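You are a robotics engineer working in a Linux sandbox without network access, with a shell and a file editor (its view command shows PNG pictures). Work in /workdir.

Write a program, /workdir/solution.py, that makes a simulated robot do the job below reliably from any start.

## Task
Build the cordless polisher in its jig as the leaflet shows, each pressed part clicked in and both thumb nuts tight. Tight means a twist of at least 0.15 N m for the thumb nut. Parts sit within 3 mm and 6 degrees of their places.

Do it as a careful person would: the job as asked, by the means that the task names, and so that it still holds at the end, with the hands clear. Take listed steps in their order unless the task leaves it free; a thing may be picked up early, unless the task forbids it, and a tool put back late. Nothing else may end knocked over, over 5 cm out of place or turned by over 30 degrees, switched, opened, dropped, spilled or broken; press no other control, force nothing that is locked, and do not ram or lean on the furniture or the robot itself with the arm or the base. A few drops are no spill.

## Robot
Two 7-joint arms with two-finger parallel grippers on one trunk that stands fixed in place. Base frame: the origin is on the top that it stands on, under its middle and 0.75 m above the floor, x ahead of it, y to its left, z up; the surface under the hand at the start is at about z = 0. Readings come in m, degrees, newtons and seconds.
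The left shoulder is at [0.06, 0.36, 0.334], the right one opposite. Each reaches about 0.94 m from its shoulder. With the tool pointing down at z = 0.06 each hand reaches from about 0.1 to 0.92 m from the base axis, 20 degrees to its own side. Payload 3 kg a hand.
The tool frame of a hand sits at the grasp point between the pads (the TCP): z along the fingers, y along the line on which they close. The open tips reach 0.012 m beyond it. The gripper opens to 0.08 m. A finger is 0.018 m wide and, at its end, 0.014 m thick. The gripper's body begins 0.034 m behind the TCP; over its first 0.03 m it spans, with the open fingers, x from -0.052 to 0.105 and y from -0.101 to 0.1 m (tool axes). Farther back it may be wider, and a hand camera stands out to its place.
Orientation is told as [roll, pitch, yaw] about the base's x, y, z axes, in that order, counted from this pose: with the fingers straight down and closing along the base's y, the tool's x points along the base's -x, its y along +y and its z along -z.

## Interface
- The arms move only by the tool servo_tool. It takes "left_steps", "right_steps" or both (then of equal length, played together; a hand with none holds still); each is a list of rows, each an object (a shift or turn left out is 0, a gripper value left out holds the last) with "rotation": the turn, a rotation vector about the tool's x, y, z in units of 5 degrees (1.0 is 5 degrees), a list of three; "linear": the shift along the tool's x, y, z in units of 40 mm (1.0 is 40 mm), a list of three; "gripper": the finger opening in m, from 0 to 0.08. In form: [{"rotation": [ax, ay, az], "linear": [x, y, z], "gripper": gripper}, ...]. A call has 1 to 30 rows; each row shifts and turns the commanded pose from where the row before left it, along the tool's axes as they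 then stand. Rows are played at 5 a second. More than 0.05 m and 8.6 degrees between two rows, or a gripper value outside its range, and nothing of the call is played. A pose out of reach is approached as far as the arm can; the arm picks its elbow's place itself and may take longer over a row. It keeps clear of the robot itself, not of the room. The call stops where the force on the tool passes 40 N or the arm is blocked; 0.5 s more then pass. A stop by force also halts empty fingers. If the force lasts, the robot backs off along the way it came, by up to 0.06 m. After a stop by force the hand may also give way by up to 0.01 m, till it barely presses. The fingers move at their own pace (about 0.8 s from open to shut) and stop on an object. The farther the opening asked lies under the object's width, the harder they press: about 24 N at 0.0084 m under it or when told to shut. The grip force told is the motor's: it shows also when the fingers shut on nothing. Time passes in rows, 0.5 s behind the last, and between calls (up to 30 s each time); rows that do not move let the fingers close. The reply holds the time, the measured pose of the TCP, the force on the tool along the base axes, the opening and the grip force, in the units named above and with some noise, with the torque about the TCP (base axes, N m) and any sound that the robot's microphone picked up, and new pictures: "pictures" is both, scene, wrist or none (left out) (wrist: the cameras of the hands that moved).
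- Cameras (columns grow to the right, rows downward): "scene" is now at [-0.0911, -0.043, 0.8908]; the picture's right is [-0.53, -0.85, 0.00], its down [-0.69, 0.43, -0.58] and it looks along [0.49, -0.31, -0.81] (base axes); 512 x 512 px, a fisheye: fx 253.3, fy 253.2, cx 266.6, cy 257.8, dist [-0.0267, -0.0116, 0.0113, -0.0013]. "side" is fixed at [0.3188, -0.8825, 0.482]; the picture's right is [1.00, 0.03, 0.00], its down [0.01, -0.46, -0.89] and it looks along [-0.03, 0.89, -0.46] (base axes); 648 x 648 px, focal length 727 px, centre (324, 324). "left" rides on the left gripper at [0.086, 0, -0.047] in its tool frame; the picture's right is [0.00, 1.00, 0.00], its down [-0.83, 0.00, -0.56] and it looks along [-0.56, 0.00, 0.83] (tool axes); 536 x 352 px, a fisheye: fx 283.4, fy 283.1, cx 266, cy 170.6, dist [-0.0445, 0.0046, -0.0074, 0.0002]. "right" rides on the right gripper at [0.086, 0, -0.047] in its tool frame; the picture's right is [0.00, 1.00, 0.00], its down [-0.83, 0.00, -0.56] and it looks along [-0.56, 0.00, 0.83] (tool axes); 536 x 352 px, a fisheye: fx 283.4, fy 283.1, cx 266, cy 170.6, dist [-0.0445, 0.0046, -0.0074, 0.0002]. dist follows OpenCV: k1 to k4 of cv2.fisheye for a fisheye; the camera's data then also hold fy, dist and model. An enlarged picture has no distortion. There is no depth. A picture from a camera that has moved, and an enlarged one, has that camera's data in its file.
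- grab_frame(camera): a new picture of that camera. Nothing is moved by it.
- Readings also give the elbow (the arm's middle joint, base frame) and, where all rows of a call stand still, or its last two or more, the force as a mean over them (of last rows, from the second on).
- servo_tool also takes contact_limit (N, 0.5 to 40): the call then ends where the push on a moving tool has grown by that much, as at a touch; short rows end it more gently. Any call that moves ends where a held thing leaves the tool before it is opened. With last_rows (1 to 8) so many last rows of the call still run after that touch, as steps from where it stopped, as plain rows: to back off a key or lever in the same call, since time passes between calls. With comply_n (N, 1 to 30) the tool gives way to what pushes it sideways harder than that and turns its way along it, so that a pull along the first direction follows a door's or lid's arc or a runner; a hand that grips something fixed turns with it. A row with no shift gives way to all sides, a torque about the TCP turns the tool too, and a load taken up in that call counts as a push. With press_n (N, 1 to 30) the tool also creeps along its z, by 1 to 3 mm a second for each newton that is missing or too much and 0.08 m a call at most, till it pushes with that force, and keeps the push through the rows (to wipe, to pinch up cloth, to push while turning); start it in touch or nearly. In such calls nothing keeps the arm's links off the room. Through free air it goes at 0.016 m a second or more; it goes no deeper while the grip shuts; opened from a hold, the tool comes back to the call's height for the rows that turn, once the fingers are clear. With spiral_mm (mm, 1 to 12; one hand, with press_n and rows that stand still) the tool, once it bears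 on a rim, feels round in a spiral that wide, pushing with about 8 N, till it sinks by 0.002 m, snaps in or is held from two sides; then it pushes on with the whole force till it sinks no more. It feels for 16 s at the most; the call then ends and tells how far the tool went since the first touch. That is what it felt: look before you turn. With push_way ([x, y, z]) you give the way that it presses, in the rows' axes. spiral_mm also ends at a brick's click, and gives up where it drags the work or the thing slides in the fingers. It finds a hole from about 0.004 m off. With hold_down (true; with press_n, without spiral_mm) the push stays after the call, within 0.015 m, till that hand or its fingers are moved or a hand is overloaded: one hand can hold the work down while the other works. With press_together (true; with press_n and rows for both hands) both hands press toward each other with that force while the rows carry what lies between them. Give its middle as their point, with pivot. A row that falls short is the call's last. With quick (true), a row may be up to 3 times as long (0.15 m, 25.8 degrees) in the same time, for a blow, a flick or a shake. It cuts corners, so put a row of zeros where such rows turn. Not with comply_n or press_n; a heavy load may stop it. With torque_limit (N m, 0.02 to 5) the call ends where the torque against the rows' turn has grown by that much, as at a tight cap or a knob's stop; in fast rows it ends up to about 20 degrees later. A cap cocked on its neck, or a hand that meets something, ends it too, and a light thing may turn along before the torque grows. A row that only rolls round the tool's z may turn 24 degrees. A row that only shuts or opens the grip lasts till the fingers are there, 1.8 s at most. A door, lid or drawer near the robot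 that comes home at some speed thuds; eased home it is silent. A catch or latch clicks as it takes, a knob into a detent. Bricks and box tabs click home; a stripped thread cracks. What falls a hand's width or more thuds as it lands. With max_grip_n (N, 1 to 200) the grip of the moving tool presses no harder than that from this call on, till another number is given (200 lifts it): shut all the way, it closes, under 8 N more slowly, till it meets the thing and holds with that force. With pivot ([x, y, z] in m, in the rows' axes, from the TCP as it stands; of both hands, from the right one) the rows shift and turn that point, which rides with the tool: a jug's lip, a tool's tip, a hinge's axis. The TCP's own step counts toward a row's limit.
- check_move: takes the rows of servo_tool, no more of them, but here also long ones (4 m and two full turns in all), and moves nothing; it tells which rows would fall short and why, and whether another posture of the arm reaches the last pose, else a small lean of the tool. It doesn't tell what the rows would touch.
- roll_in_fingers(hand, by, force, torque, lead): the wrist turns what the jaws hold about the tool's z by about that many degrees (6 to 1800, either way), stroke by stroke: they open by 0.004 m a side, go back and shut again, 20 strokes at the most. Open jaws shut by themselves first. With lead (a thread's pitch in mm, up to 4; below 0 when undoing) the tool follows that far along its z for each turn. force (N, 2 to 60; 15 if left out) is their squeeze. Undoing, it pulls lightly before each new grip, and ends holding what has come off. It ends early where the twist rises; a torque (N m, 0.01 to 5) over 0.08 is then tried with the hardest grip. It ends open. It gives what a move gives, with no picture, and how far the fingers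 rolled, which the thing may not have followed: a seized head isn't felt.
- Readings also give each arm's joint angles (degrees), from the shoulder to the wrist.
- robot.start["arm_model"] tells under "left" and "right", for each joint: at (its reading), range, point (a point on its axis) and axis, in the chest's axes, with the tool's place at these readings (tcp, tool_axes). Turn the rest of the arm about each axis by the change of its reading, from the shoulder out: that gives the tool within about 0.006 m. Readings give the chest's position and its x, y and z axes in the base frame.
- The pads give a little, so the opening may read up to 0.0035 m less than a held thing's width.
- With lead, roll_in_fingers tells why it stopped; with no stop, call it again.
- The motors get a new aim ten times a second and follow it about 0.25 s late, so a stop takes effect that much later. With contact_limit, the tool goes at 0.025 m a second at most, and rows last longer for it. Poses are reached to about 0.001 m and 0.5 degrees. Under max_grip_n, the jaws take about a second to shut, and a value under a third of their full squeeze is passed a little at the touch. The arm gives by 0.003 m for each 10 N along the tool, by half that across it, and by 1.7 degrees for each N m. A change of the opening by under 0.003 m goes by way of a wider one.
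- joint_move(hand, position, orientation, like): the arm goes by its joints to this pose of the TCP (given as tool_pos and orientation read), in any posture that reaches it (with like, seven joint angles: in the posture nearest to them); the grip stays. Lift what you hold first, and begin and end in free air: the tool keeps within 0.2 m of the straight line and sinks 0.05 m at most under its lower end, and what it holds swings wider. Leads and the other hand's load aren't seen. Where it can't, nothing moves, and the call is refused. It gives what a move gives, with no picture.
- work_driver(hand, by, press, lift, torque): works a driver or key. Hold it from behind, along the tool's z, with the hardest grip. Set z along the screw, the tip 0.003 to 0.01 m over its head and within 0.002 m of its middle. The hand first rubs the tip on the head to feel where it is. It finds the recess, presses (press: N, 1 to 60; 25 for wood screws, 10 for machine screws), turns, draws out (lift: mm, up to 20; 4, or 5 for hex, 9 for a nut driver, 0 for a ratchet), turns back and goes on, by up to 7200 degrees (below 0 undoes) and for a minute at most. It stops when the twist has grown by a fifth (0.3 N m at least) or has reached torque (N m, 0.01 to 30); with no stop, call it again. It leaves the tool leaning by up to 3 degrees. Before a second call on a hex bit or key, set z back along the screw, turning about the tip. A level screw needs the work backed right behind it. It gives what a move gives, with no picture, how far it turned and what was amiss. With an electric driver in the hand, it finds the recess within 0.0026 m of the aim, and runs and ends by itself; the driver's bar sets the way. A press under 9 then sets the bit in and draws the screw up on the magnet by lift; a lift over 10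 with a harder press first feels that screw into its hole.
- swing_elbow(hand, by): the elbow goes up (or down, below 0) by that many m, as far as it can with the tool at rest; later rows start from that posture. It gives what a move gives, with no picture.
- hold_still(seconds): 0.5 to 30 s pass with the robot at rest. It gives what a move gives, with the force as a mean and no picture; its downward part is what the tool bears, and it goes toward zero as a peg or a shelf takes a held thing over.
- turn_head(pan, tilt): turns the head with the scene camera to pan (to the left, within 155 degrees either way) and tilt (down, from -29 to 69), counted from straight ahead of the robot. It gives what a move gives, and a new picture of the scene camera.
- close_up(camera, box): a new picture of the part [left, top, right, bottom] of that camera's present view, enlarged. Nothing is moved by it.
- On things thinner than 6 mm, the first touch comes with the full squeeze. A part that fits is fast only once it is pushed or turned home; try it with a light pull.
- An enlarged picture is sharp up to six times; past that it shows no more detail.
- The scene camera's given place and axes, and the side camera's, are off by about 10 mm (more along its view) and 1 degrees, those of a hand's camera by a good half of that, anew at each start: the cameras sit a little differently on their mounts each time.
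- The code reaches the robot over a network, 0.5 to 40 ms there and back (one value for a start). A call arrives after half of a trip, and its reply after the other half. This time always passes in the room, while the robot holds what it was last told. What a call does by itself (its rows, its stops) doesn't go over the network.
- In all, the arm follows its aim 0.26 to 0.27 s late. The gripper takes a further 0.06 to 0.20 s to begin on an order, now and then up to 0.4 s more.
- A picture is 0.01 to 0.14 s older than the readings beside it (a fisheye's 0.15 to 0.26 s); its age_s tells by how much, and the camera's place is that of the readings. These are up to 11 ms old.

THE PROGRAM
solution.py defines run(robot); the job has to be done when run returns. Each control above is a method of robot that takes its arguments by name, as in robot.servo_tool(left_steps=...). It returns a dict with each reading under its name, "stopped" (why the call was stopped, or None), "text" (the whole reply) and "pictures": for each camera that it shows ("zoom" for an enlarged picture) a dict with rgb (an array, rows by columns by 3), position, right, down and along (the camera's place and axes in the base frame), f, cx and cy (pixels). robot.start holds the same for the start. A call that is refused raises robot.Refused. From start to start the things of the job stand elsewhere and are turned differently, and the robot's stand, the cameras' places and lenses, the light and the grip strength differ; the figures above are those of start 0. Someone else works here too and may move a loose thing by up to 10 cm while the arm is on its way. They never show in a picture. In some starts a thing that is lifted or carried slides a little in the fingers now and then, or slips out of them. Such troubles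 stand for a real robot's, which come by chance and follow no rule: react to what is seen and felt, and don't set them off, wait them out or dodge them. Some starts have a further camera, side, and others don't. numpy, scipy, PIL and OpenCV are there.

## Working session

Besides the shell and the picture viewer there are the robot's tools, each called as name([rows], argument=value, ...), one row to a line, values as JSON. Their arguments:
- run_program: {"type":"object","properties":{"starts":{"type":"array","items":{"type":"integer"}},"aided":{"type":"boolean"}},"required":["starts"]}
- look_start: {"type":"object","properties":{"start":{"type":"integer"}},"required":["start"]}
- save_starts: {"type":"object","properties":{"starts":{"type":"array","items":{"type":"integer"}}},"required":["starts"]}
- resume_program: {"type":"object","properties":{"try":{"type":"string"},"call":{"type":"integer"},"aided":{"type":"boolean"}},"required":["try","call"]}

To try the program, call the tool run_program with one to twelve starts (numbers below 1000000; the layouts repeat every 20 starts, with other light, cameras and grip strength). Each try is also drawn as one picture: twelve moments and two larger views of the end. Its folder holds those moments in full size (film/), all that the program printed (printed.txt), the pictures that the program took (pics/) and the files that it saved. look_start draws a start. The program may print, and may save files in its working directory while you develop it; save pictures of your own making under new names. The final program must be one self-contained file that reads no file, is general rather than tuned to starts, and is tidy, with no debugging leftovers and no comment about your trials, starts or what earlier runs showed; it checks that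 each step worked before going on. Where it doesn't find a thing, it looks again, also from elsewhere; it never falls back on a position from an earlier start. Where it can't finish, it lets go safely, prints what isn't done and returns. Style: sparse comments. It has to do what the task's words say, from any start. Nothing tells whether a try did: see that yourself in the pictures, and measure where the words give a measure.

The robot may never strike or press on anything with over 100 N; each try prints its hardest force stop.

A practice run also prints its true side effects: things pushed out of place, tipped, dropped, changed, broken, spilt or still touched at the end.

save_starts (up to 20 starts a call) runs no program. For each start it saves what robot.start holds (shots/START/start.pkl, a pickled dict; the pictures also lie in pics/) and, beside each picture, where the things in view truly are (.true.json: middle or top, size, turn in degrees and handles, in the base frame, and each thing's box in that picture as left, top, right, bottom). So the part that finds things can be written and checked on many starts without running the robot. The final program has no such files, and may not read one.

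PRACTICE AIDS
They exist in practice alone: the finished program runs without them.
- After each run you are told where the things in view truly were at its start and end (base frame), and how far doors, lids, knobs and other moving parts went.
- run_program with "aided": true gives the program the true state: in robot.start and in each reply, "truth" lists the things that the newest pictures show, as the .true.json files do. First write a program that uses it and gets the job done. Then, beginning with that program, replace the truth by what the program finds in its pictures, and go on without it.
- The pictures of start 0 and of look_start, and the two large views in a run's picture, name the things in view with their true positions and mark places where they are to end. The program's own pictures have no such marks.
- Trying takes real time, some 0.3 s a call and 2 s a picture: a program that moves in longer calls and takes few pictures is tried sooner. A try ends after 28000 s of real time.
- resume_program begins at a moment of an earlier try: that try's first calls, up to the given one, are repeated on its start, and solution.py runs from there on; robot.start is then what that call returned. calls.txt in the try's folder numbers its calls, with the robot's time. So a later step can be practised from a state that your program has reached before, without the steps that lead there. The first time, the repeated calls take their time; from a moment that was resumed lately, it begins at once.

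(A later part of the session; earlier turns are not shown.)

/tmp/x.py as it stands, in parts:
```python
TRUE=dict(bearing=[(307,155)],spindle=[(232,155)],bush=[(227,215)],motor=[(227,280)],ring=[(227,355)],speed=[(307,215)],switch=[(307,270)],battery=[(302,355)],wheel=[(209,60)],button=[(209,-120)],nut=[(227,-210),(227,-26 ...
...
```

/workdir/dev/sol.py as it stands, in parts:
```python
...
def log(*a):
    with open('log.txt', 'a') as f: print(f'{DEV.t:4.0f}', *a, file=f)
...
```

```bash
cd /workdir; cat > dev/lg.sh <<'E'
#!/bin/bash
# lg.sh RUN starts... : condensed log
r=$1; shift
for s in "$@"; do echo "#### $s"; sed -n '/==/,$p' /workdir/runs/${r}_start$s/log.txt | grep -v "settle\|cand\|carry\|SHORT\|inspect\|tumbled search\| pin \|housing 0" | sed 's/  */ /g; s/TRUE-off/T-off/; s/TROUBLE/!!/' | cut -c1-${W:-130}; done
E
chmod +x dev/lg.sh; grep -h RESULT runs/034_start*/log.txt | awk '{print $3,$4,$6,$8}' | sort | tr '\n' ';'; dev/lg.sh 034 1 2 4
```

```text
battery True 2 0;battery True 2 0;battery True 2 0;battery True 2 0;battery True 2 0;bearing True 2 0;bearing True 3 1;bush True 2 0;bush True 3 1;motor False 7 0;nut False 7 0;nut True 2 0;nut True 2 0;nut True 2 0;nut True 2 0;nut True 2 0;pad True 2 0;pad True 2 0;pad True 2 0;pad True 2 0;pad True 2 0;plate True 2 0;plate True 2 0;plate True 2 0;plate True 2 0;plate True 2 0;ring True 2 0;ring True 4 1;speed False 7 6;speed False 9 1;switch False 7 6;switch False 8 1;#### 1
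 73 == spindle bush call 36
 81 plan [135. 0.] [227. 215. 21.2] False 32.0 tried 0 room 6.2
 91 grip [ 0.09 1. -0.5 ] gap 17.5 28.6
 97 TOSS [287.43 184.3 100. ] [242.32 59.23 0. ]
 98 !! tossed
 100 TRUE [288. 168. 12.] yaw -13.0 tilt 180
 111 hunt [293. 196.] 55 0.87 [287.96 167.86 5.97] 0.00 tilt 0.0 T-off [0.04 0.14 0.13] yaw -13.0 tilt 180
 111 plan [135. -16.] [287.97 167.85 23.21] False 32.0 tried 0 room 5.5
 122 grip [-0.16 -0.72 0.69] gap 16.5 28.0
 122 !! fine
 122 plan [135. 0.] [227.11 214.8 21.2 ] False 32.0 tried 0 room 6.2
 132 set down [ 0.53 -0.04 1.99] [ 0.4 -0.3 0.9]
 134 TRUE [228. 214. 12.] yaw -15.0 tilt 180
 134 RESULT bush True setbacks 2 tumbled 0
 140 hunt [228. 215.] 55 0.93 [227.61 214.26 5.84] 0.00 tilt 0.0 T-off [ 0.39 -0.26 0.26] yaw -15.0 tilt 180
 140 == spindle bush call 85
 140 plan [135. 0.] [227.65 214.22 21.2 ] False 32.0 tried 0 room 6.2
 152 grip [ 0.53 -0.48 -0.8 ] gap 16.4 28.1
 158 TOSS [255.16 199.88 100. ] [245.78 56.34 0. ]
 160 !! tossed
 162 TRUE [323. 186. 14.] yaw -18.0 tilt 90
 182 hunt [260. 211.] 55 0.55 [325.07 184.48 8.1 ] 0.71 tilt 20.6 T-off [-0.56 0.09 0.37] yaw -18.0 tilt 90
 216 hunt [324. 186.] 20 0.59 [321.21 180.48 14.59] -14.42 tilt 90.0 T-off [-0.05 -0.08 -0.59] yaw -18.0 tilt 90
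 247 hunt [324. 186.] 20 0.77 [324.98 191.66 14.73] 161.95 tilt 89.9 T-off [-0.13 -0.06 -0.74] yaw -18.0 tilt 90
 247 plan [ 75. -10.] [323.13 186.06 20.83] True 32.6 tried 0 room 1.8
 262 grip [-1.03 0.34 0.37] gap 16.0 28.0
 262 !! the spindle bush has to be turned up
 262 righting [209. 103. 22.49] [222.16 45. ] left 35 refused 3
 280 set down [-0.3 0.2 -0.29] [0.1 0.4 0.3]
 282 TRUE [209. 103. 12.] yaw -153.0 tilt 180
 292 hunt [209. 106.] 55 0.94 [209.25 102.5 5.34] 0.00 tilt 0.0 T-off [-0.25 0.5 0.76] yaw -153.0 tilt 180
 292 plan [210. 0.] [209.43 102.29 21.2 ] False 32.0 tried 0 room 5.6
 303 grip [-0.97 -0.07 0.1 ] gap 17.2 27.6
 303 !! fine
 303 plan [135. 0.] [227.97 214.18 21.2 ] False 32.0 tried 0 room 6.2
 312 set down [-0.07 0.82 -0.8 ] [-0.1 0.2 -0.4]
 315 TRUE [228. 215. 12.] yaw 132.0 tilt 180
 315 RESULT bush True setbacks 3 tumbled 1
 322 hunt [228. 215.] 55 0.91 [228.11 214.69 5.8 ] 0.00 tilt 0.0 T-off [-0.11 0.31 0.3 ] yaw 132.0 tilt 180
 322 == balance ring call 184
 322 plan [135. 0.] [227. 355. 21.2] False 46.0 tried 1 room 11.2
 322 plan [150. 0.] [227. 355. 21.2] False 46.0 tried 3 room 9.7
 335 grip [-0.47 0.65 -0. ] gap 30.3 27.9
 339 !! the arm fell short
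 339 plan [135. 0.] [226.87 354.95 21.2 ] False 46.0 tried 1 room 11.3
 347 set down [ 0.93 -0.45 0.1 ] [ 0.4 -1. 0.2]
 350 TRUE [228. 354. 12.] yaw -106.0 tilt 0
 362 hunt [228. 355.] 55 0.97 [228.03 354.18 6.03] -0.00 tilt 0.1 T-off [-0.03 -0.17 -0.03] yaw -106.0 tilt 0
 368 plan [150. 0.] [228.01 354.18 21.2 ] False 46.0 tried 3 room 8.4
 380 grip [-0.81 0.64 0.7 ] gap 30.3 28.1
 380 !! fine
 380 plan [150. 0.] [226.87 354.95 21.2 ] False 46.0 tried 3 room 9.8
 388 set down [-0.32 0. -0.19] [0. 0.6 0.3]
 391 TRUE [226. 355. 12.] yaw -105.0 tilt 0
 391 RESULT ring True setbacks 2 tumbled 0
 404 hunt [227. 355.] 55 0.96 [226.61 354.88 6.38] 0.00 tilt 0.0 T-off [-0.61 0.12 -0.38] yaw -105.0 tilt 0
#### 2
 69 == motor call 36
 86 !! no way was found to take the motor
 86 TRUE [227. 285. 17.] yaw -90.0 tilt 0
 86 RESULT motor False setbacks 7 tumbled 0
 86 == first thumb nut call 43
 86 plan [-105. 0.] [ 227. -210. 21.1] False 33.5 tried 0 room 8.0
 94 grip [-0.08 -0.03 1.3 ] gap 18.4 36.0
 97 !! the arm fell short
 97 plan [-105. 0.] [ 226.78 -209.87 21.1 ] False 33.5 tried 0 room 8.2
 108 set down [-0.07 -0.18 -0.1 ] [-0.2 -0.1 0.7]
 111 TRUE [ 227. -210. 12.] yaw -85.0 tilt 0
 116 hunt [ 227. -210.] 55 0.9 [ 226.54 -209.92 5.36] 0.00 tilt 0.0 T-off [ 0.46 -0.08 0.59] yaw -85.0 tilt 0
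 116 plan [-105. 0.] [ 226.61 -209.7 21.1 ] False 33.5 tried 0 room 8.4
 129 grip [-0.59 -0.4 0. ] gap 17.7 36.5
 129 !! fine
 129 plan [-105. 0.] [ 226.78 -209.87 21.1 ] False 33.5 tried 0 room 8.2
 137 set down [ 0.06 -0.8 -0. ] [-0.6 0.2 0.5]
 140 TRUE [ 227. -211. 12.] yaw -84.0 tilt 0
 140 RESULT nut True setbacks 2 tumbled 0
 145 hunt [ 227. -211.] 55 0.89 [ 226.67 -210.84 5.45] 0.00 tilt 0.0 T-off [ 0.33 -0.16 0.5 ] yaw -84.0 tilt 0
 145 == first thumb nut call 99
 145 plan [-105. 0.] [ 226.72 -210.68 21.1 ] False 33.5 tried 0 room 8.1
 157 grip [-0.29 -0.47 0.4 ] gap 17.8 35.6
 160 !! the arm fell short
 160 plan [-105. 0.] [ 226.89 -210.63 21.1 ] False 33.5 tried 0 room 7.9
 169 set down [0.55 0.74 0. ] [ 0.4 -0.7 0.5]
 171 TRUE [ 227. -210. 12.] yaw -84.0 tilt 0
 177 hunt [ 227. -210.] 55 0.95 [ 226.76 -265.02 5.31] 0.00 tilt 0.0 T-off [0.24 0.02 0.64] yaw -90.0 tilt 0
 177 plan [-120. 0.] [ 226.92 -264.71 21.1 ] False 33.5 tried 0 room 10.7
 189 grip [-0.17 0.17 0.7 ] gap 17.9 36.1
 189 !! fine
 189 plan [-105. 0.] [ 226.89 -210.63 21.1 ] False 33.5 tried 0 room 7.9
 197 set down [-0.38 -0.85 11.7 ] [-0.8 -0.2 0.3]
 201 TRUE [ 227. -211. 24.] yaw -82.0 tilt 0
 201 RESULT nut True setbacks 2 tumbled 0
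 212 hunt [ 226. -211.] 55 0.61 [ 227.48 -209.9 8.99] -0.15 tilt 5.9 T-off [-0.1 0.38 -3. ] yaw -84.0 tilt 0
 242 hunt [ 227. -210.] 20 0.65 [ 226.57 -210.49 17.67] -0.01 tilt 2.1 T-off [ 0.47 -0.3 0.28] yaw -82.0 tilt 0
 269 hunt [ 224. -216.] 20 0.67 [ 226.54 -210.8 17.86] 0.00 tilt 0.0 T-off [ 0.46 -0.2 0.09] yaw -82.0 tilt 0
 269 == first thumb nut call 184
 269 plan [-120. 0.] [ 226.54 -210.8 33.06] False 33.5 tried 0 room 12.0
 294 grip [-0.34 0.2 0.04] gap 18.4 36.2
 296 STOP servo_tool stopped in row 8 (left hand): the held thing left the tool; the commanded pose is now the measured one
 296 !! stopped in row 8 (left hand): the held thing left the tool; the commanded pose is now the measured one
 296 TRUE [ 227. -210. 12.] yaw -83.0 tilt 0
 302 hunt [ 227. -209.] 55 0.91 [ 227.08 -210.16 5.3 ] 0.00 tilt 0.0 T-off [-0.08 0.16 0.65] yaw -83.0 tilt 0
 302 plan [-105. 0.] [ 227.23 -209.95 21.1 ] False 33.5 tried 0 room 7.8
 311 !! the fingers met something on their way to the first thumb nut
 313 TRUE [ 227. -210. 12.] yaw -83.0 tilt 0
 319 hunt [ 227. -210.] 55 0.91 [ 227.3 -210.02 5.7 ] 0.00 tilt 0.0 T-off [-0.3 0.02 0.25] yaw -83.0 tilt 0
 319 plan [-105. 0.] [ 227.37 -209.99 21.1 ] False 33.5 tried 0 room 7.7
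 332 !! the fingers met something on their way to the first thumb nut
 334 TRUE [ 227. -210. 12.] yaw -83.0 tilt 0
 340 hunt [ 227. -210.] 55 0.87 [ 227.28 -210.07 5.61] 0.00 tilt 0.0 T-off [-0.28 0.07 0.34] yaw -83.0 tilt 0
 340 plan [-105. 0.] [ 227.36 -209.94 21.1 ] False 33.5 tried 0 room 7.7
 352 !! the fingers met something on their way to the first thumb nut
 355 TRUE [ 227. -210. 12.] yaw -83.0 tilt 0
 360 hunt [ 227. -210.] 55 0.89 [ 227.33 -210. 6.11] 0.00 tilt 0.0 T-off [-0.33 0. -0.16] yaw -83.0 tilt 0
 360 plan [-105. 0.] [ 227.27 -210.05 21.1 ] False 33.5 tried 0 room 7.7
 371 !! the fingers met something on their way to the first thumb nut
 374 TRUE [ 227. -210. 12.] yaw -83.0 tilt 0
 379 hunt [ 227. -210.] 55 0.87 [ 227.31 -210.04 5.63] 0.00 tilt 0.0 T-off [-0.31 0.04 0.32] yaw -83.0 tilt 0
 379 plan [-105. 0.] [ 227.38 -209.97 21.1 ] False 33.5 tried 0 room 7.7
 388 STOP servo_tool stopped in row 3 (left hand): the force on the tool passed its limit at 40 N (the readings are from after the
 388 !! stopped in row 3 (left hand): the force on the tool passed its limit at 40 N (the readings are from after the stop); the c
 391 TRUE [ 227. -210. 12.] yaw -83.0 tilt 0
 396 hunt [ 227. -210.] 55 0.89 [ 227.23 -210.12 5.81] 0.00 tilt 0.0 T-off [-0.23 0.12 0.14] yaw -83.0 tilt 0
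 396 plan [-105. 0.] [ 227.26 -210.1 21.1 ] False 33.5 tried 0 room 7.7
 406 !! the fingers met something on their way to the first thumb nut
 408 TRUE [ 227. -210. 12.] yaw -83.0 tilt 0
 408 RESULT nut False setbacks 7 tumbled 0
#### 4
 71 == speed control call 36
 79 plan [90. 0.] [307. 215. 30.3] False 50.0 tried 0 room 12.0
 89 grip [1.01 0.64 1.6 ] gap 35.0 28.3
 96 TOSS [258.82 238.21 85. ] [246.61 56.75 -0. ]
 96 !! tossed
 99 TRUE [250. 220. 15.] yaw 68.0 tilt 90
 121 hunt [267. 257.] 55 0.72 [258.8 239.72 15.66] -49.32 tilt 86.0 T-off [-0.43 0.04 -2.15] yaw 68.0 tilt 90
 121 plan [70. 0.] [254.52 229.61 31.43] True 52.6 tried 0 room 1.3
 159 grip [-0.52 -0.41 0.97] gap 35.2 27.9
 159 !! the speed control has to be turned up
 166 TRUE [251. 220. 15.] yaw -113.0 tilt 90
 183 hunt [259. 240.] 55 0.61 [258.27 240.03 18.12] -66.74 tilt 96.4 T-off [ 0.25 -0.03 -0.72] yaw -113.0 tilt 90
 232 hunt [251. 220.] 20 0.65 [257.35 239.68 13.37] -112.91 tilt 78.3 T-off [ 0.18 0.34 -2.72] yaw -113.0 tilt 90
 280 hunt [255. 227.] 20 0.5 [257.01 233.28 7.24] 70.59 tilt 19.3 T-off [ -3.26 -6.73 -12.54] yaw -113.0 tilt 90
 280 plan [75. 15.] [254.01 229.44 20.14] True 51.2 tried 0 room 2.4
 317 grip [ 0.59 -0.24 1.96] gap 35.4 27.8
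 317 !! the speed control has to be turned up
 324 TRUE [252. 219. 15.] yaw -107.0 tilt 90
 339 hunt [257. 240.] 55 0.49 [253.77 228.47 6.68] 76.01 tilt 0.0 T-off [ -1.77 -9.47 -13.18] yaw -107.0 tilt 90
 388 hunt [254. 229.] 20 0.95 [256.8 240.16 14.84] 17.00 tilt 90.5 T-off [ 0.32 -0.28 0.36] yaw -107.0 tilt 90
 388 plan [75. 15.] [254.18 229.48 21.04] True 50.5 tried 0 room 2.1
 427 grip [-0.58 -0.28 0.06] gap 35.4 27.9
 427 !! the speed control has to be turned up
 434 TRUE [251. 220. 15.] yaw -108.0 tilt 90
 449 hunt [257. 240.] 55 0.51 [258.83 235.95 8.94] -103.64 tilt 28.8 T-off [ -4.04 -6.31 -12.78] yaw -108.0 tilt 90
 498 hunt [255. 226.] 20 0.77 [256.24 240.29 15.23] -176.89 tilt 90.4 T-off [ 0.11 0.53 -0.07] yaw -108.0 tilt 90
 498 plan [75. 15.] [253.51 229.64 21.33] True 50.4 tried 0 room 2.3
 536 grip [-0.71 0.86 -1.03] gap 35.5 27.9
 536 !! the speed control has to be turned up
 541 TRUE [249. 220. 15.] yaw -108.0 tilt 90
 557 hunt [256. 240.] 55 0.6 [256.35 240.49 17.41] -31.18 tilt 94.5 T-off [-0.84 -0.07 -0.7 ] yaw -108.0 tilt 90
 604 hunt [250. 220.] 20 0.71 [255.75 241.16 17.23] 33.99 tilt 94.9 T-off [-0.49 -0.67 -0.4 ] yaw -108.0 tilt 90
 655 hunt [253. 228.] 20 0.95 [254.66 240.48 15.32] 10.30 tilt 90.4 T-off [-0.18 0.31 -0.17] yaw -108.0 tilt 90
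 655 plan [75. 15.] [251.85 229.84 21.59] True 50.1 tried 0 room 2.5
 684 grip [0.35 0.26 1.11] gap 35.6 27.8
 684 !! the speed control has to be turned up
 689 TRUE [250. 220. 15.] yaw -108.0 tilt 90
 704 hunt [255. 240.] 55 0.59 [257.73 241.36 19.5 ] -47.84 tilt 99.4 T-off [-0.55 -1.4 -1. ] yaw -108.0 tilt 90
 752 hunt [251. 221.] 20 0.46 [252.27 231.01 2.55] 75.94 tilt 2.7 T-off [ -2.63 -11.94 -9.03] yaw -108.0 tilt 90
 802 hunt [253. 228.] 20 0.6 [256.03 241.18 17.07] 40.42 tilt 95.4 T-off [ 0.36 -0.75 -0.04] yaw -108.0 tilt 90
 802 plan [75. 15.] [252.76 230.72 20.82] True 51.5 tried 0 room 3.6
 840 grip [ 0.24 1.18 -0.02] gap 35.5 28.5
 840 !! the speed control has to be turned up
 846 TRUE [250. 220. 15.] yaw -108.0 tilt 90
 846 RESULT speed False setbacks 7 tumbled 6
```

```bash
cd /workdir; dev/lg.sh 034 11 | sed -n '/speed control call/,$p' | grep -v "TRUE\| fine"; dev/lg.sh 034 10 | sed -n '/switch call/,$p' | grep -v " fine" | head -40; dev/lg.sh 034 3 12 | grep -v "TRUE\| fine"
```

```text
 360 == speed control call 945
 371 *** heard: thud call 948
 374 plan [90. 0.] [307. 215. 30.] False 50.0 tried 0 room 12.0
 383 grip [-0.54 0.08 1.2 ] gap 35.2 26.7
 391 TOSS [246.89 192.94 90. ] [246.32 59.98 -0. ]
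 392 !! tossed
 414 hunt [256. 213.] 55 0.64 [267.45 206.63 20.21] 15.41 tilt 98.9 T-off [-1.59 -1.32 -1.89] yaw -54.0 tilt 90
 461 hunt [259. 187.] 20 0.98 [264.97 205.76 14.82] -27.03 tilt 90.0 T-off [-0.06 0.24 0.16] yaw -54.0 tilt 90
 461 plan [70. 0.] [260.93 195.53 31.42] True 50.5 tried 0 room 1.4
 491 grip [ 0.37 -1.03 -0.22] gap 34.9 25.9
 491 !! the speed control has to be turned up
 491 righting [289. 209.89 32.87] [138.11 40. ] left 50 refused 0
 503 set down [ 0. 0.91 -0.07] [-0.4 0.4 1. ]
 523 hunt [290. 210.] 55 0.6 [291.66 209.36 16.74] 95.81 tilt 93.2 T-off [ 2.82 -2.53 -0.55] yaw -43.0 tilt 90
 571 hunt [307. 195.] 20 0.55 [309.46 195.25 36.23] -41.72 tilt 146.0 T-off [10.98 -9.2 -3.4 ] yaw -43.0 tilt 90
 620 hunt [300. 197.] 20 0.47 [300.18 200.51 1.56] 137.85 tilt 0.0 T-off [ 9.82 -8.51 -8.06] yaw -43.0 tilt 90
 620 !! the speed control was not found
 651 RESULT speed False setbacks 9 tumbled 1
 360 == switch call 257
 375 plan [90. 0.] [307. 270. 29.2] False 38.0 tried 0 room 12.0
 383 grip [ 0.46 0.24 -0.1 ] gap 23.0 33.7
 390 TOSS [263.69 179.98 80. ] [244.33 55.15 0. ]
 391 !! tossed
 393 TRUE [254. 161. 14.] yaw -117.0 tilt 90
 414 hunt [272. 198.] 55 0.84 [262.96 180.62 14.02] -3.54 tilt 90.7 T-off [ 0.51 -0.31 0.25] yaw -117.0 tilt 90
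 414 plan [55. 15.] [258.58 171.68 27.12] True 40.7 tried 0 room 0.9
 450 grip [1.82 0.22 0.98] gap 23.1 34.0
 450 !! the switch has to be turned up
 450 righting [209. 110.88 29.74] [242.44 40. ] left 66 refused 8
 471 set down [-0.1 0.12 -0.24] [ 0.1 -0.9 1.3]
 473 TRUE [217. 128. 21.] yaw -115.0 tilt 70
 496 hunt [211. 108.] 55 0.89 [207.78 109.69 13.2 ] 63.83 tilt 69.7 T-off [0.6 0.08 0.33] yaw -115.0 tilt 70
 496 plan [245. 15.] [211.77 118.13 21.6 ] True 38.0 tried 0 room 3.3
 535 grip [0.13 0.17 0.5 ] gap 23.5 33.3
 535 !! the switch has to be turned up
 535 righting [209. 110.88 25.48] [222.44 50. ] left 35 refused 0
 542 set down [ 0.1 -0.08 -0.88] [-0.4 0.6 -0.8]
 545 TRUE [227. 128. 14.] yaw 45.0 tilt 90
 566 hunt [207. 109.] 55 0.96 [210.77 113.36 14.31] -90.04 tilt 90.4 T-off [ 0.37 0.13 -0.15] yaw 45.0 tilt 90
 566 plan [225. 15.] [218.11 120.08 21.61] True 32.7 tried 0 room 1.0
 605 grip [ 0.59 -0.58 0.79] gap 23.2 34.6
 605 !! the switch has to be turned up
 605 righting [209. 110.88 25.48] [222.44 50. ] left 56 refused 0
 612 set down [ 1.1 0.72 -0.78] [-0.4 0.2 0.5]
 614 TRUE [227. 126. 14.] yaw 42.0 tilt 90
 637 hunt [207. 110.] 55 0.94 [210.28 112.03 14.18] -72.20 tilt 90.3 T-off [ 0.54 -0.18 -0.07] yaw 42.0 tilt 90
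 637 plan [205. 15.] [217.77 118.58 21.61] True 42.1 tried 0 room 1.6
 671 grip [-0.27 0.52 -0.01] gap 23.6 33.7
 671 !! the switch has to be turned up
 671 righting [209. 110.88 25.53] [222.44 50. ] left 57 refused 0
 677 set down [-1.1 0.02 0.17] [ 0.2 -0.3 -0.8]
 680 TRUE [225. 127. 14.] yaw 44.0 tilt 90
 700 hunt [207. 106.] 55 0.95 [208.62 111.89 14.4 ] -90.36 tilt 90.5 T-off [ 0.81 0.29 -0.2 ] yaw 44.0 tilt 90
 700 plan [225. 15.] [215.82 118.75 21.61] True 32.4 tried 0 room 2.0
 735 grip [0.48 0.35 0.19] gap 23.3 34.2
 735 !! the switch has to be turned up
 735 righting [209. 110.88 25.48] [222.44 50. ] left 56 refused 0
 741 set down [-0.1 0.72 -0.18] [-0.9 -1.3 0. ]
#### 3
 72 == switch call 36
 72 plan [90. 0.] [307. 270. 29.3] False 38.0 tried 0 room 12.0
 84 grip [ 1.05 -1.86 -0.8 ] gap 23.4 24.1
 91 TOSS [274.81 182.2 90. ] [243.39 55.01 0. ]
 92 !! tossed
 114 hunt [283. 196.] 55 0.88 [272.26 176.15 14.25] -152.18 tilt 89.3 T-off [ 0.13 0.19 -0.52] yaw -121.0 tilt 90
 156 !! no way was found to take the switch
 160 RESULT switch False setbacks 8 tumbled 1
 160 == power button call 71
 160 plan [-165. 0.] [ 209. -120. 21.3] False 31.0 tried 0 room 12.0
 169 grip [ 0.01 -0.76 0.4 ] gap 0.1 18.7
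 169 !! the fingers did not close on the power button
 178 hunt [ 209. -120.] 55 0.9 [216.89 -57.27 5.44] 0.00 tilt 0.0 T-off [0.11 0.27 0.36] yaw -126.0 tilt 0
 178 plan [-180. 0.] [216.71 -57.34 21.3 ] False 31.0 tried 0 room 7.4
 190 grip [ 0.65 -1.88 0.3 ] gap 15.8 24.2
#### 12
 71 == ball bearing call 36
 79 plan [45. 0.] [307. 155. 24.1] False 40.0 tried 0 room 10.6
 90 grip [-0.54 0.54 0.8 ] gap 25.0 29.1
 98 TOSS [260.84 199.9 100. ] [245.27 59.68 0. ]
 99 !! tossed
 122 hunt [268. 216.] 55 0.92 [272.1 224.48 6.52] -133.16 tilt 0.8 T-off [-0.12 0.44 -0.06] yaw 110.0 tilt 0
 122 plan [180. 0.] [272.06 224.93 24.1 ] False 40.0 tried 0 room 4.1
 137 grip [ 0.26 0.74 -0.1 ] gap 23.3 28.9
 137 plan [45. 0.] [307.44 155.46 24.1 ] False 40.0 tried 0 room 10.6
 150 set down [1.07 0.14 0.1 ] [-0.1 -0.1 0.7]
 153 RESULT bearing True setbacks 2 tumbled 0
 158 hunt [309. 156.] 55 0.91 [307.72 155.39 6.2 ] 0.00 tilt 0.0 T-off [ 0.28 -0.39 0.25] yaw -24.0 tilt 0
 158 == ball bearing call 96
 158 plan [45. 0.] [307.68 155.52 24.1 ] False 40.0 tried 0 room 10.7
 173 grip [-0.36 0.83 1.1 ] gap 23.4 28.9
 182 TOSS [286.38 178.46 95. ] [242.2 56.88 0. ]
 183 !! tossed
 205 hunt [294. 193.] 55 0.95 [296.71 202.65 13.08] -105.50 tilt 32.4 T-off [-0.2 0.27 0.23] yaw 178.0 tilt 32
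 205 plan [60. 0.] [296.2 199.73 20.77] True 41.6 tried 0 room 5.9
 221 grip [-0.9 0.37 0.03] gap 23.5 28.8
 221 !! the ball bearing has to be turned up
 221 righting [209. 103. 21.94] [222.16 20. ] left 15 refused 0
 236 set down [0.2 1.1 0.26] [-0.3 -0.5 0.2]
 248 hunt [209. 104.] 55 0.95 [208.69 104.1 6.3 ] 0.00 tilt 0.0 T-off [ 0.31 -0.1 0.15] yaw -27.0 tilt 0
 248 plan [210. 0.] [208.62 104.25 24.1 ] False 40.0 tried 0 room 5.3
 258 grip [-0.12 -0.16 0.4 ] gap 24.3 29.2
 258 plan [45. 0.] [307.86 155.57 24.1 ] False 40.0 tried 0 room 10.7
 272 set down [ 0.88 -0.53 -0.1 ] [-0.5 -0.3 -0.3]
 275 RESULT bearing True setbacks 3 tumbled 1
 280 hunt [309. 155.] 55 0.9 [308.03 154.87 6.11] 0.00 tilt 0.0 T-off [-0.03 0.13 0.34] yaw 167.0 tilt 0
 280 == battery pack call 173
 280 plan [90. 0.] [302. 355. 29.1] False 52.0 tried 0 room 12.0
 294 grip [-0.08 -1.03 0.7 ] gap 37.5 29.0
 300 !! the arm fell short
 300 plan [90.18 0. ] [301.88 354.93 29.1 ] False 52.0 tried 0 room 12.0
 308 set down [-0.49 -0.24 0.1 ] [ 1.2 -1.5 0.3]
 320 hunt [301. 355.] 55 0.9 [300.91 354.45 6.02] 90.15 tilt 1.3 T-off [-0.09 -0.59 0.08] yaw -90.0 tilt 0
 320 plan [90.21 0. ] [301.15 354.58 29.1 ] False 52.0 tried 0 room 12.0
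 331 grip [-0.3 0.39 -1. ] gap 37.4 29.3
 331 plan [90.18 0. ] [301.88 354.93 29.1 ] False 52.0 tried 0 room 12.0
 337 set down [ 0.02 -0.3 0.3 ] [ 0.4 -0.9 0.7]
 339 RESULT battery True setbacks 2 tumbled 0
 344 hunt [302. 355.] 55 0.96 [301.64 354.57 6. ] 90.58 tilt 0.0 T-off [0.36 0.43 0.1 ] yaw -90.0 tilt 0
 344 == battery pack call 230
 344 plan [90.64 0. ] [301.61 354.61 29.1 ] False 52.0 tried 0 room 12.0
 357 grip [ 0.53 -1.32 -1.2 ] gap 37.4 28.6
 362 !! the arm fell short
 362 righting [305. 343. 27.93] [20.79 0. ] left 0 refused 0
 374 set down [ 0.7 -0.2 0.07] [-0.8 -0.3 -0.5]
 384 hunt [307. 343.] 55 0.92 [306.19 343.43 5.81] 20.93 tilt 0.0 T-off [ 0.81 -0.43 0.29] yaw -159.0 tilt 0
 391 plan [20.95 0. ] [306.21 343.42 29.1 ] False 52.0 tried 0 room 12.0
 400 grip [-0.49 -0.24 -0.2 ] gap 37.6 28.5
 400 plan [90.39 0. ] [301.77 354.52 29.1 ] False 52.0 tried 0 room 12.0
 410 set down [-0.67 -0. 0. ] [-0.6 -0.7 0.2]
 413 RESULT battery True setbacks 2 tumbled 0
 418 hunt [301. 354.] 55 0.98 [300.87 355.64 5.61] 90.66 tilt 0.0 T-off [ 0.13 -0.64 0.49] yaw -90.0 tilt 0
```

View /workdir/runs/034_start11/film.png

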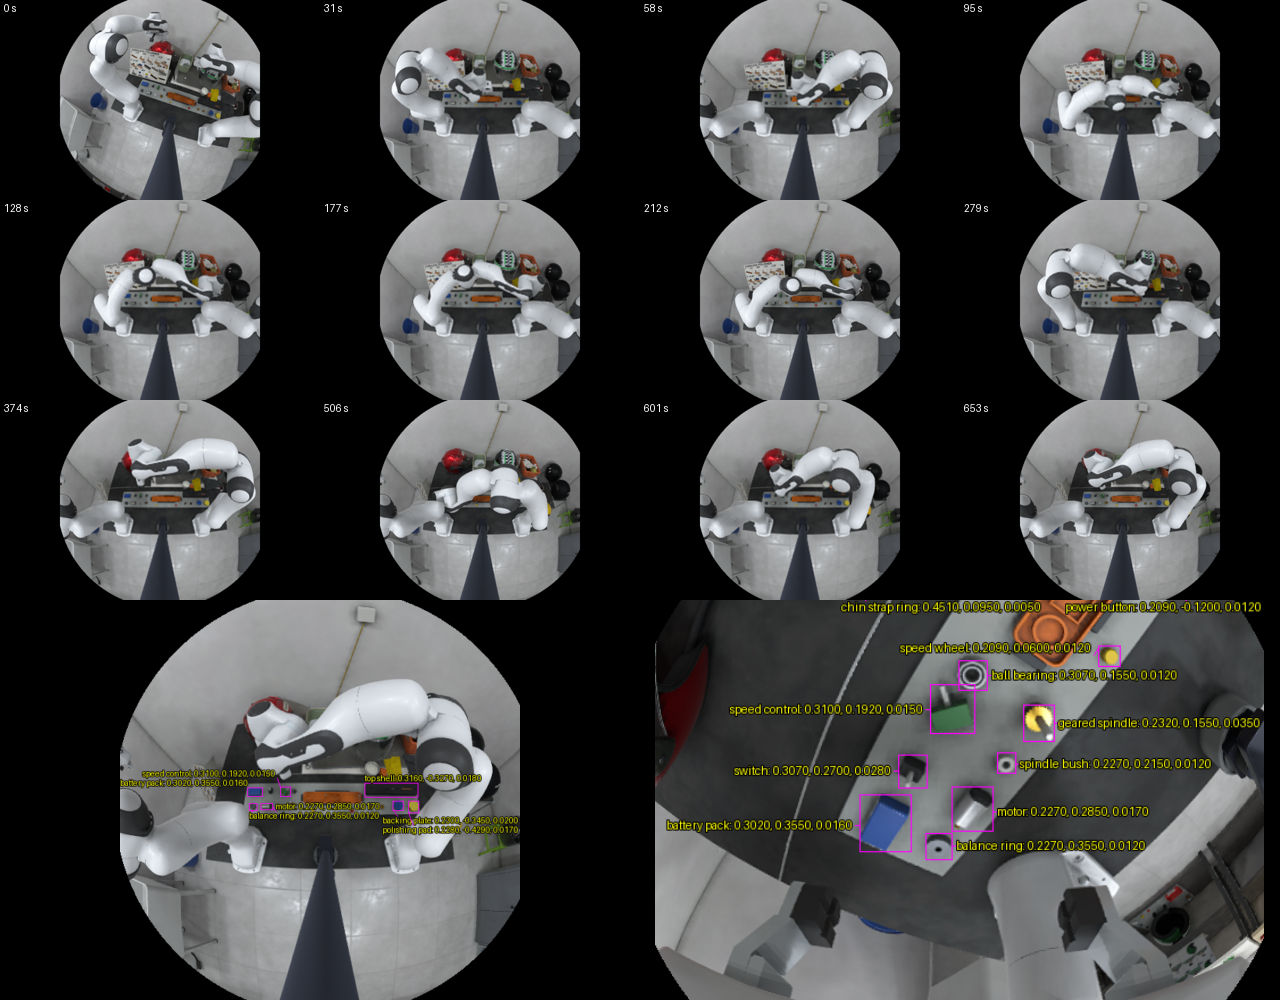

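```bash
cd /workdir; ls dev; wc -l dev/p*.py; cat dev/p2_arm.py
```

```text
ba.py
base.py
build.py
cal3.pkl
cal4.pkl
drops.pkl
drops_T.pkl
ed.py
exp.py
head_old.py
kin.py
lg.sh
mech.py
mont.py
opt.py
p0_dev.py
p1_vision.py
p2_arm.py
p3_job.py
sol.py
stats.py
tv.py
   50 dev/p0_dev.py
  618 dev/p1_vision.py
  252 dev/p2_arm.py
  901 dev/p3_job.py
 1821 total


# ---------------------------------------------------------------- the arms

TIP = 12.2
HAND_BOXES = [(32, 32, 101, 34), (52, 0, 35, 34), (0, 105, 18, 34), (125, 125, 125, 165)]  # behind, ahead, aside, above


class Trouble(Exception):
    pass


def hand_pose(position, yaw, lean=0.0):
    return pose(position, rot('ZY', [yaw, lean]) @ DOWN)


def hang(tool, points=None):
    """How far the hand, or points that it holds, reach down under the TCP."""
    if points is None:
        points = [[x, 0, -above] for behind, ahead, _, above in HAND_BOXES + [(9, 9, 0, -TIP)] for x in (-behind, ahead)]
    return float(-(points @ tool[2, :3]).min())


def around(tool, points):
    return points[spacing(points, tool[:3, 3]) < 135 + 200 * np.hypot(*tool[:2, 2])]


def clearance(tool, opening, points, load=None):
    """The least distance, up to 12, from the hand with its load, or from their way down, to any of the points."""
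    bottom = tool[2, 3] - max(hang(tool), hang(tool, load))
    x, y, z = apply(np.linalg.inv(tool), points[points[:, 2] > bottom - 12]).T
    y = abs(y)
    boxes = [(b, a, -w, w, -above) for b, a, w, above in HAND_BOXES]
    boxes += [(w, w, opening / 2, opening / 2 + t, end) for w, t, end in ((9, 15, TIP), (10, 20, -4), (11, 27, -16))]
    if load is not None:
        boxes.append((-load[:, 0].min(), load[:, 0].max(), 0, abs(load[:, 1]).max(), load[:, 2].max()))
    gaps = [np.linalg.norm(np.maximum([np.maximum(-behind - x, x - ahead), np.maximum(near - y, y - far), z - end], 0), axis=0)
            for behind, ahead, near, far, end in boxes]
    return float(np.min(gaps, initial=12))


def room_for(tool, opening, points, load=None):
    """The clearance of a hand that comes straight down, however it leans."""
    heights = (0, 12, 24, 36) if tool[2, 2] > -0.95 else (0,)
    return min(clearance(moved(tool, z * UP), opening, points, load) for z in heights)


class Link:
    """The robot, its latest readings and what it has heard."""

    def __init__(self, robot):
        self.robot, self.reply = robot, dict(robot.start)
        self.events = set()

    def __call__(self, control, **arguments):
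        DEV.count += 1  #DEV
        try:
            reply = getattr(self.robot, control)(**arguments)
        except self.robot.Refused as refusal:
            raise Trouble(f'{control} was refused: {refusal}')
        self.reply.update(reply)
        for line in reply['text'].splitlines():
            if line.startswith('heard'):
                self.events.update(sound for sound in ('snap', 'pop') if sound in line)
        if 'left the tool' in (reply['stopped'] or ''):
            self.events.add('left the tool')
        DEV.note(self, control, arguments, reply)  #DEV
        return reply

    def noticed(self, event):
        """Whether this has happened since it was last asked. A part snaps home and pops loose."""
        came = event in self.events
        self.events.discard(event)
        return came


class Arm:
    """Each arm works across the robot's middle, as neither can reach down beside its own foot."""

    def __init__(self, link, hand):
        self.link, self.hand = link, hand
        self.side = 1 if hand == 'right' else -1
        self.foot = np.array([60.0, -360.0 * self.side])
        self.lens = link.robot.start['pictures'][hand]
        self.mount, self.white = np.zeros(6), None

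    def reading(self, name):
        return np.array(self.link.reply[f'{self.hand}_{name}'], float)

    @property
    def tool(self):
        return pose(self.reading('tool_pos') * 1000, rot('xyz', self.reading('orientation')) @ DOWN)

    @property
    def gap(self):
        return float(self.reading('finger_gap')) * 1000

    def unwound(self, yaw):
        return self.side * (wrap(self.side * yaw - 95) + 95)

    def angles(self, T):
        yaw, lean, roll = Rot.from_matrix(T[:3, :3] @ DOWN).as_euler('ZYX', degrees=True)
        return np.array([self.unwound(yaw), lean, roll])

    def bearing(self, point):
        """The direction from the arm's foot to a point, counted toward the far side."""
        return np.degrees(np.arctan2(self.side * (point[1] - self.foot[1]), point[0] - self.foot[0]))

    def twist(self, tool):
        return self.side * self.angles(tool)[0] - self.bearing(tool[:3, 3])

    def outward(self, housing):
        """The housing's middle, with x along it toward the side on which this arm works."""
        return housing @ flat([0, 0, 0], 0 if housing[1, 0] * self.side > 0 else 180)

    def path(self, goals, step=40.0, turn=8.0):
        """The poses from here through the goals, at most a step and a turn apart."""
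        path = [self.tool]
        for goal in goals:
            start, a, b = path[-1][:3, 3], self.angles(path[-1]), self.angles(goal)
            count = int(np.ceil(max(np.linalg.norm(goal[:3, 3] - start) / step, np.linalg.norm(b - a) / turn, 1) - 0.01))
            path += [pose(start + k * (goal[:3, 3] - start), rot('ZYX', a + k * (b - a)) @ DOWN)
                     for k in np.arange(1, count + 1) / count]
        return path

    def rows(self, goals, step=40.0, turn=8.0):
        path = self.path(goals, step, turn)
        changes = [np.linalg.inv(before) @ after for before, after in zip(path, path[1:])]
        return [{'linear': (change[:3, 3] / 40).tolist(),
                 'rotation': (Rot.from_matrix(change[:3, :3]).as_rotvec(degrees=True) / 5).tolist()} for change in changes]

    def plumb(self, drop, step):
        """Rows straight down (up below 0) that leave the rest of the commanded pose alone."""
        count = int(np.ceil(abs(drop) / step))
        return [{'linear': (-self.tool[2, :3] * drop / count / 40).tolist()} for _ in range(count)]

    def play(self, rows, **options):
        """Plays rows. True if a touch or a twist that was asked for ended them; other stops are trouble."""
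        for i in range(0, len(rows), 30):
            stopped = self.link('servo_tool', **{f'{self.hand}_steps': rows[i:i + 30]}, **options)['stopped']
            if stopped and (not options or any(word in stopped for word in ('left the', 'slipped', 'blocked'))):
                raise Trouble(stopped)
            if stopped:
                return True
        return False

    def reaches(self, goals):
        rows = self.rows(goals, 120, 40)
        if len(rows) > 30:
            return self.reaches(goals[::-2][::-1])
        return 'every row is in reach' in self.link('check_move', **{f'{self.hand}_steps': rows})['text']

    def move(self, *goals, step=40.0, opening=None, rest=0):
        rows = self.rows(goals, step)
        if opening is not None:
            rows[0]['gripper'] = min(opening, 80) / 1000
        for _ in range(2):
            self.play(rows + [{}] * rest)
            short = np.linalg.norm(self.tool[:3, 3] - goals[-1][:3, 3])
            if short > 4: log('   SHORT', self.tool[:3, 3] - goals[-1][:3, 3], self.reading('joint angles'), [l for l in self.link.reply['text'].splitlines() if not l.startswith(('left', 'right', 'chest', 'head'))])  #DEV
            if short < 7:
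                return
            if short > 40:
                break
            rows = self.rows(goals[-1:], 10)
        raise Trouble('the arm fell short')

    def settle(self, goal, points=((0, 0, TIP),), within=0.3):
        """Corrects the pose until the given points of the tool are over their places."""
        for tries_left in range(5, -1, -1):
            off = apply(goal, points) - apply(self.tool, points)
            if abs(off).max() > 8:
                raise Trouble('the arm fell short')
            if not tries_left or np.hypot(*off[:, :2].T).max() < within + 0.06 * (5 - tries_left):
                log('   settle', 5 - tries_left, off.ravel())  #DEV
                return
            self.play([{name: [0.7 * v for v in values] for name, values in row.items()} for row in self.rows([goal])])

    def descend(self, z, limit, step=1.5):
        """Goes straight down to a height. True if it met something on the way."""
        drop = self.tool[2, 3] - z
        return drop > 0.1 and self.play(self.plumb(drop, step), contact_limit=limit)

    def feel_for_hole(self):
        before = self.tool
        self.play([{}] * 5, press_n=6, spiral_mm=3, push_way=(-before[2, :3]).tolist())
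        *aside, rise = (self.tool - before)[:3, 3]
        log('   SPIRAL', (self.tool - before)[:3, 3])  #DEV
        if np.hypot(*aside) > 4.5 and not (rise < -4 and 'snap' in self.link.events):
            raise Trouble('the hand slid off while feeling for the hole')

    def rise(self, z, gently=0.0):
        height = z - self.tool[2, 3]
        if height > 1:
            gently = min(gently, height)
            self.play(self.plumb(-gently, 5) + self.plumb(gently - height, 30))

    def grip(self, opening):
        self.play([{'gripper': min(opening, 80) / 1000}])

    def holds(self, width):
        return abs(self.gap - width + 1) < 4 and self.reading('gripper_force') > 3

    def swing(self, T, like):
        orientation = Rot.from_matrix(T[:3, :3] @ DOWN).as_euler('xyz', degrees=True).tolist()
        for tries_left in (2, 1, 0):
            try:
                return self.link('joint_move', hand=self.hand, position=(T[:3, 3] / 1000).tolist(),
                                 orientation=orientation, like=like)
            except Trouble as trouble:
                log('TROUBLE swing', trouble)  #DEV
                if not tries_left:
                    raise

    def over_work(self, z):
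        return hand_pose([300, 130 * self.side, z], 90 * self.side)

    def come(self, z):
        """Goes over the work with the elbow up."""
        T = self.over_work(z)
        turn = self.bearing(T[:3, 3])
        self.swing(T, [turn, 5, 0, 122, 0, 53, turn - 90])

    def park(self):
        if self.side * self.tool[1, 3] > 150:
            self.move(self.over_work(self.tool[2, 3]))
        self.swing(hand_pose([200, -800 * self.side, 500], 0), [0, -36, -53, 111, -28, 92, -48])

    def picture(self, u, v, half):
        height, width = self.lens['rgb'].shape[:2]
        u, v = int(np.clip(u, half, width - half)), int(np.clip(v, half, height - half))
        for _ in range(3):
            before = self.tool
            time.sleep(0.3)  # a picture is up to 0.26 s older than its readings
            reply = self.link('close_up', camera=self.hand, box=[u - half, v - half, u + half, v + half])
            if np.linalg.norm((self.tool - before)[:3, 3]) < 0.45:
                break
            log('   moving', (self.tool - before)[:3, 3])  #DEV
        view = View(reply['pictures']['zoom'], self.tool[:3, 3], self.mount, self.white)
        DEV.keep(self, view)  #DEV
        return view

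    def look(self, point, radius):
        """An enlarged picture of what lies within `radius` of a point."""
        d = apply(np.linalg.inv(self.tool @ nudged(pose(CAMERA_AT, CAMERA_AXES), self.mount, CAMERA_AXES)), point)
        return self.picture(*to_pixels(self.lens, d), int(np.clip(self.lens['f'] * radius / np.linalg.norm(d), 45, 140)))

    def look_between_fingers(self):
        return self.picture(self.lens['cx'], np.inf, 115)

    def look_around(self):
        return self.picture(self.lens['cx'], 0, 140)
```

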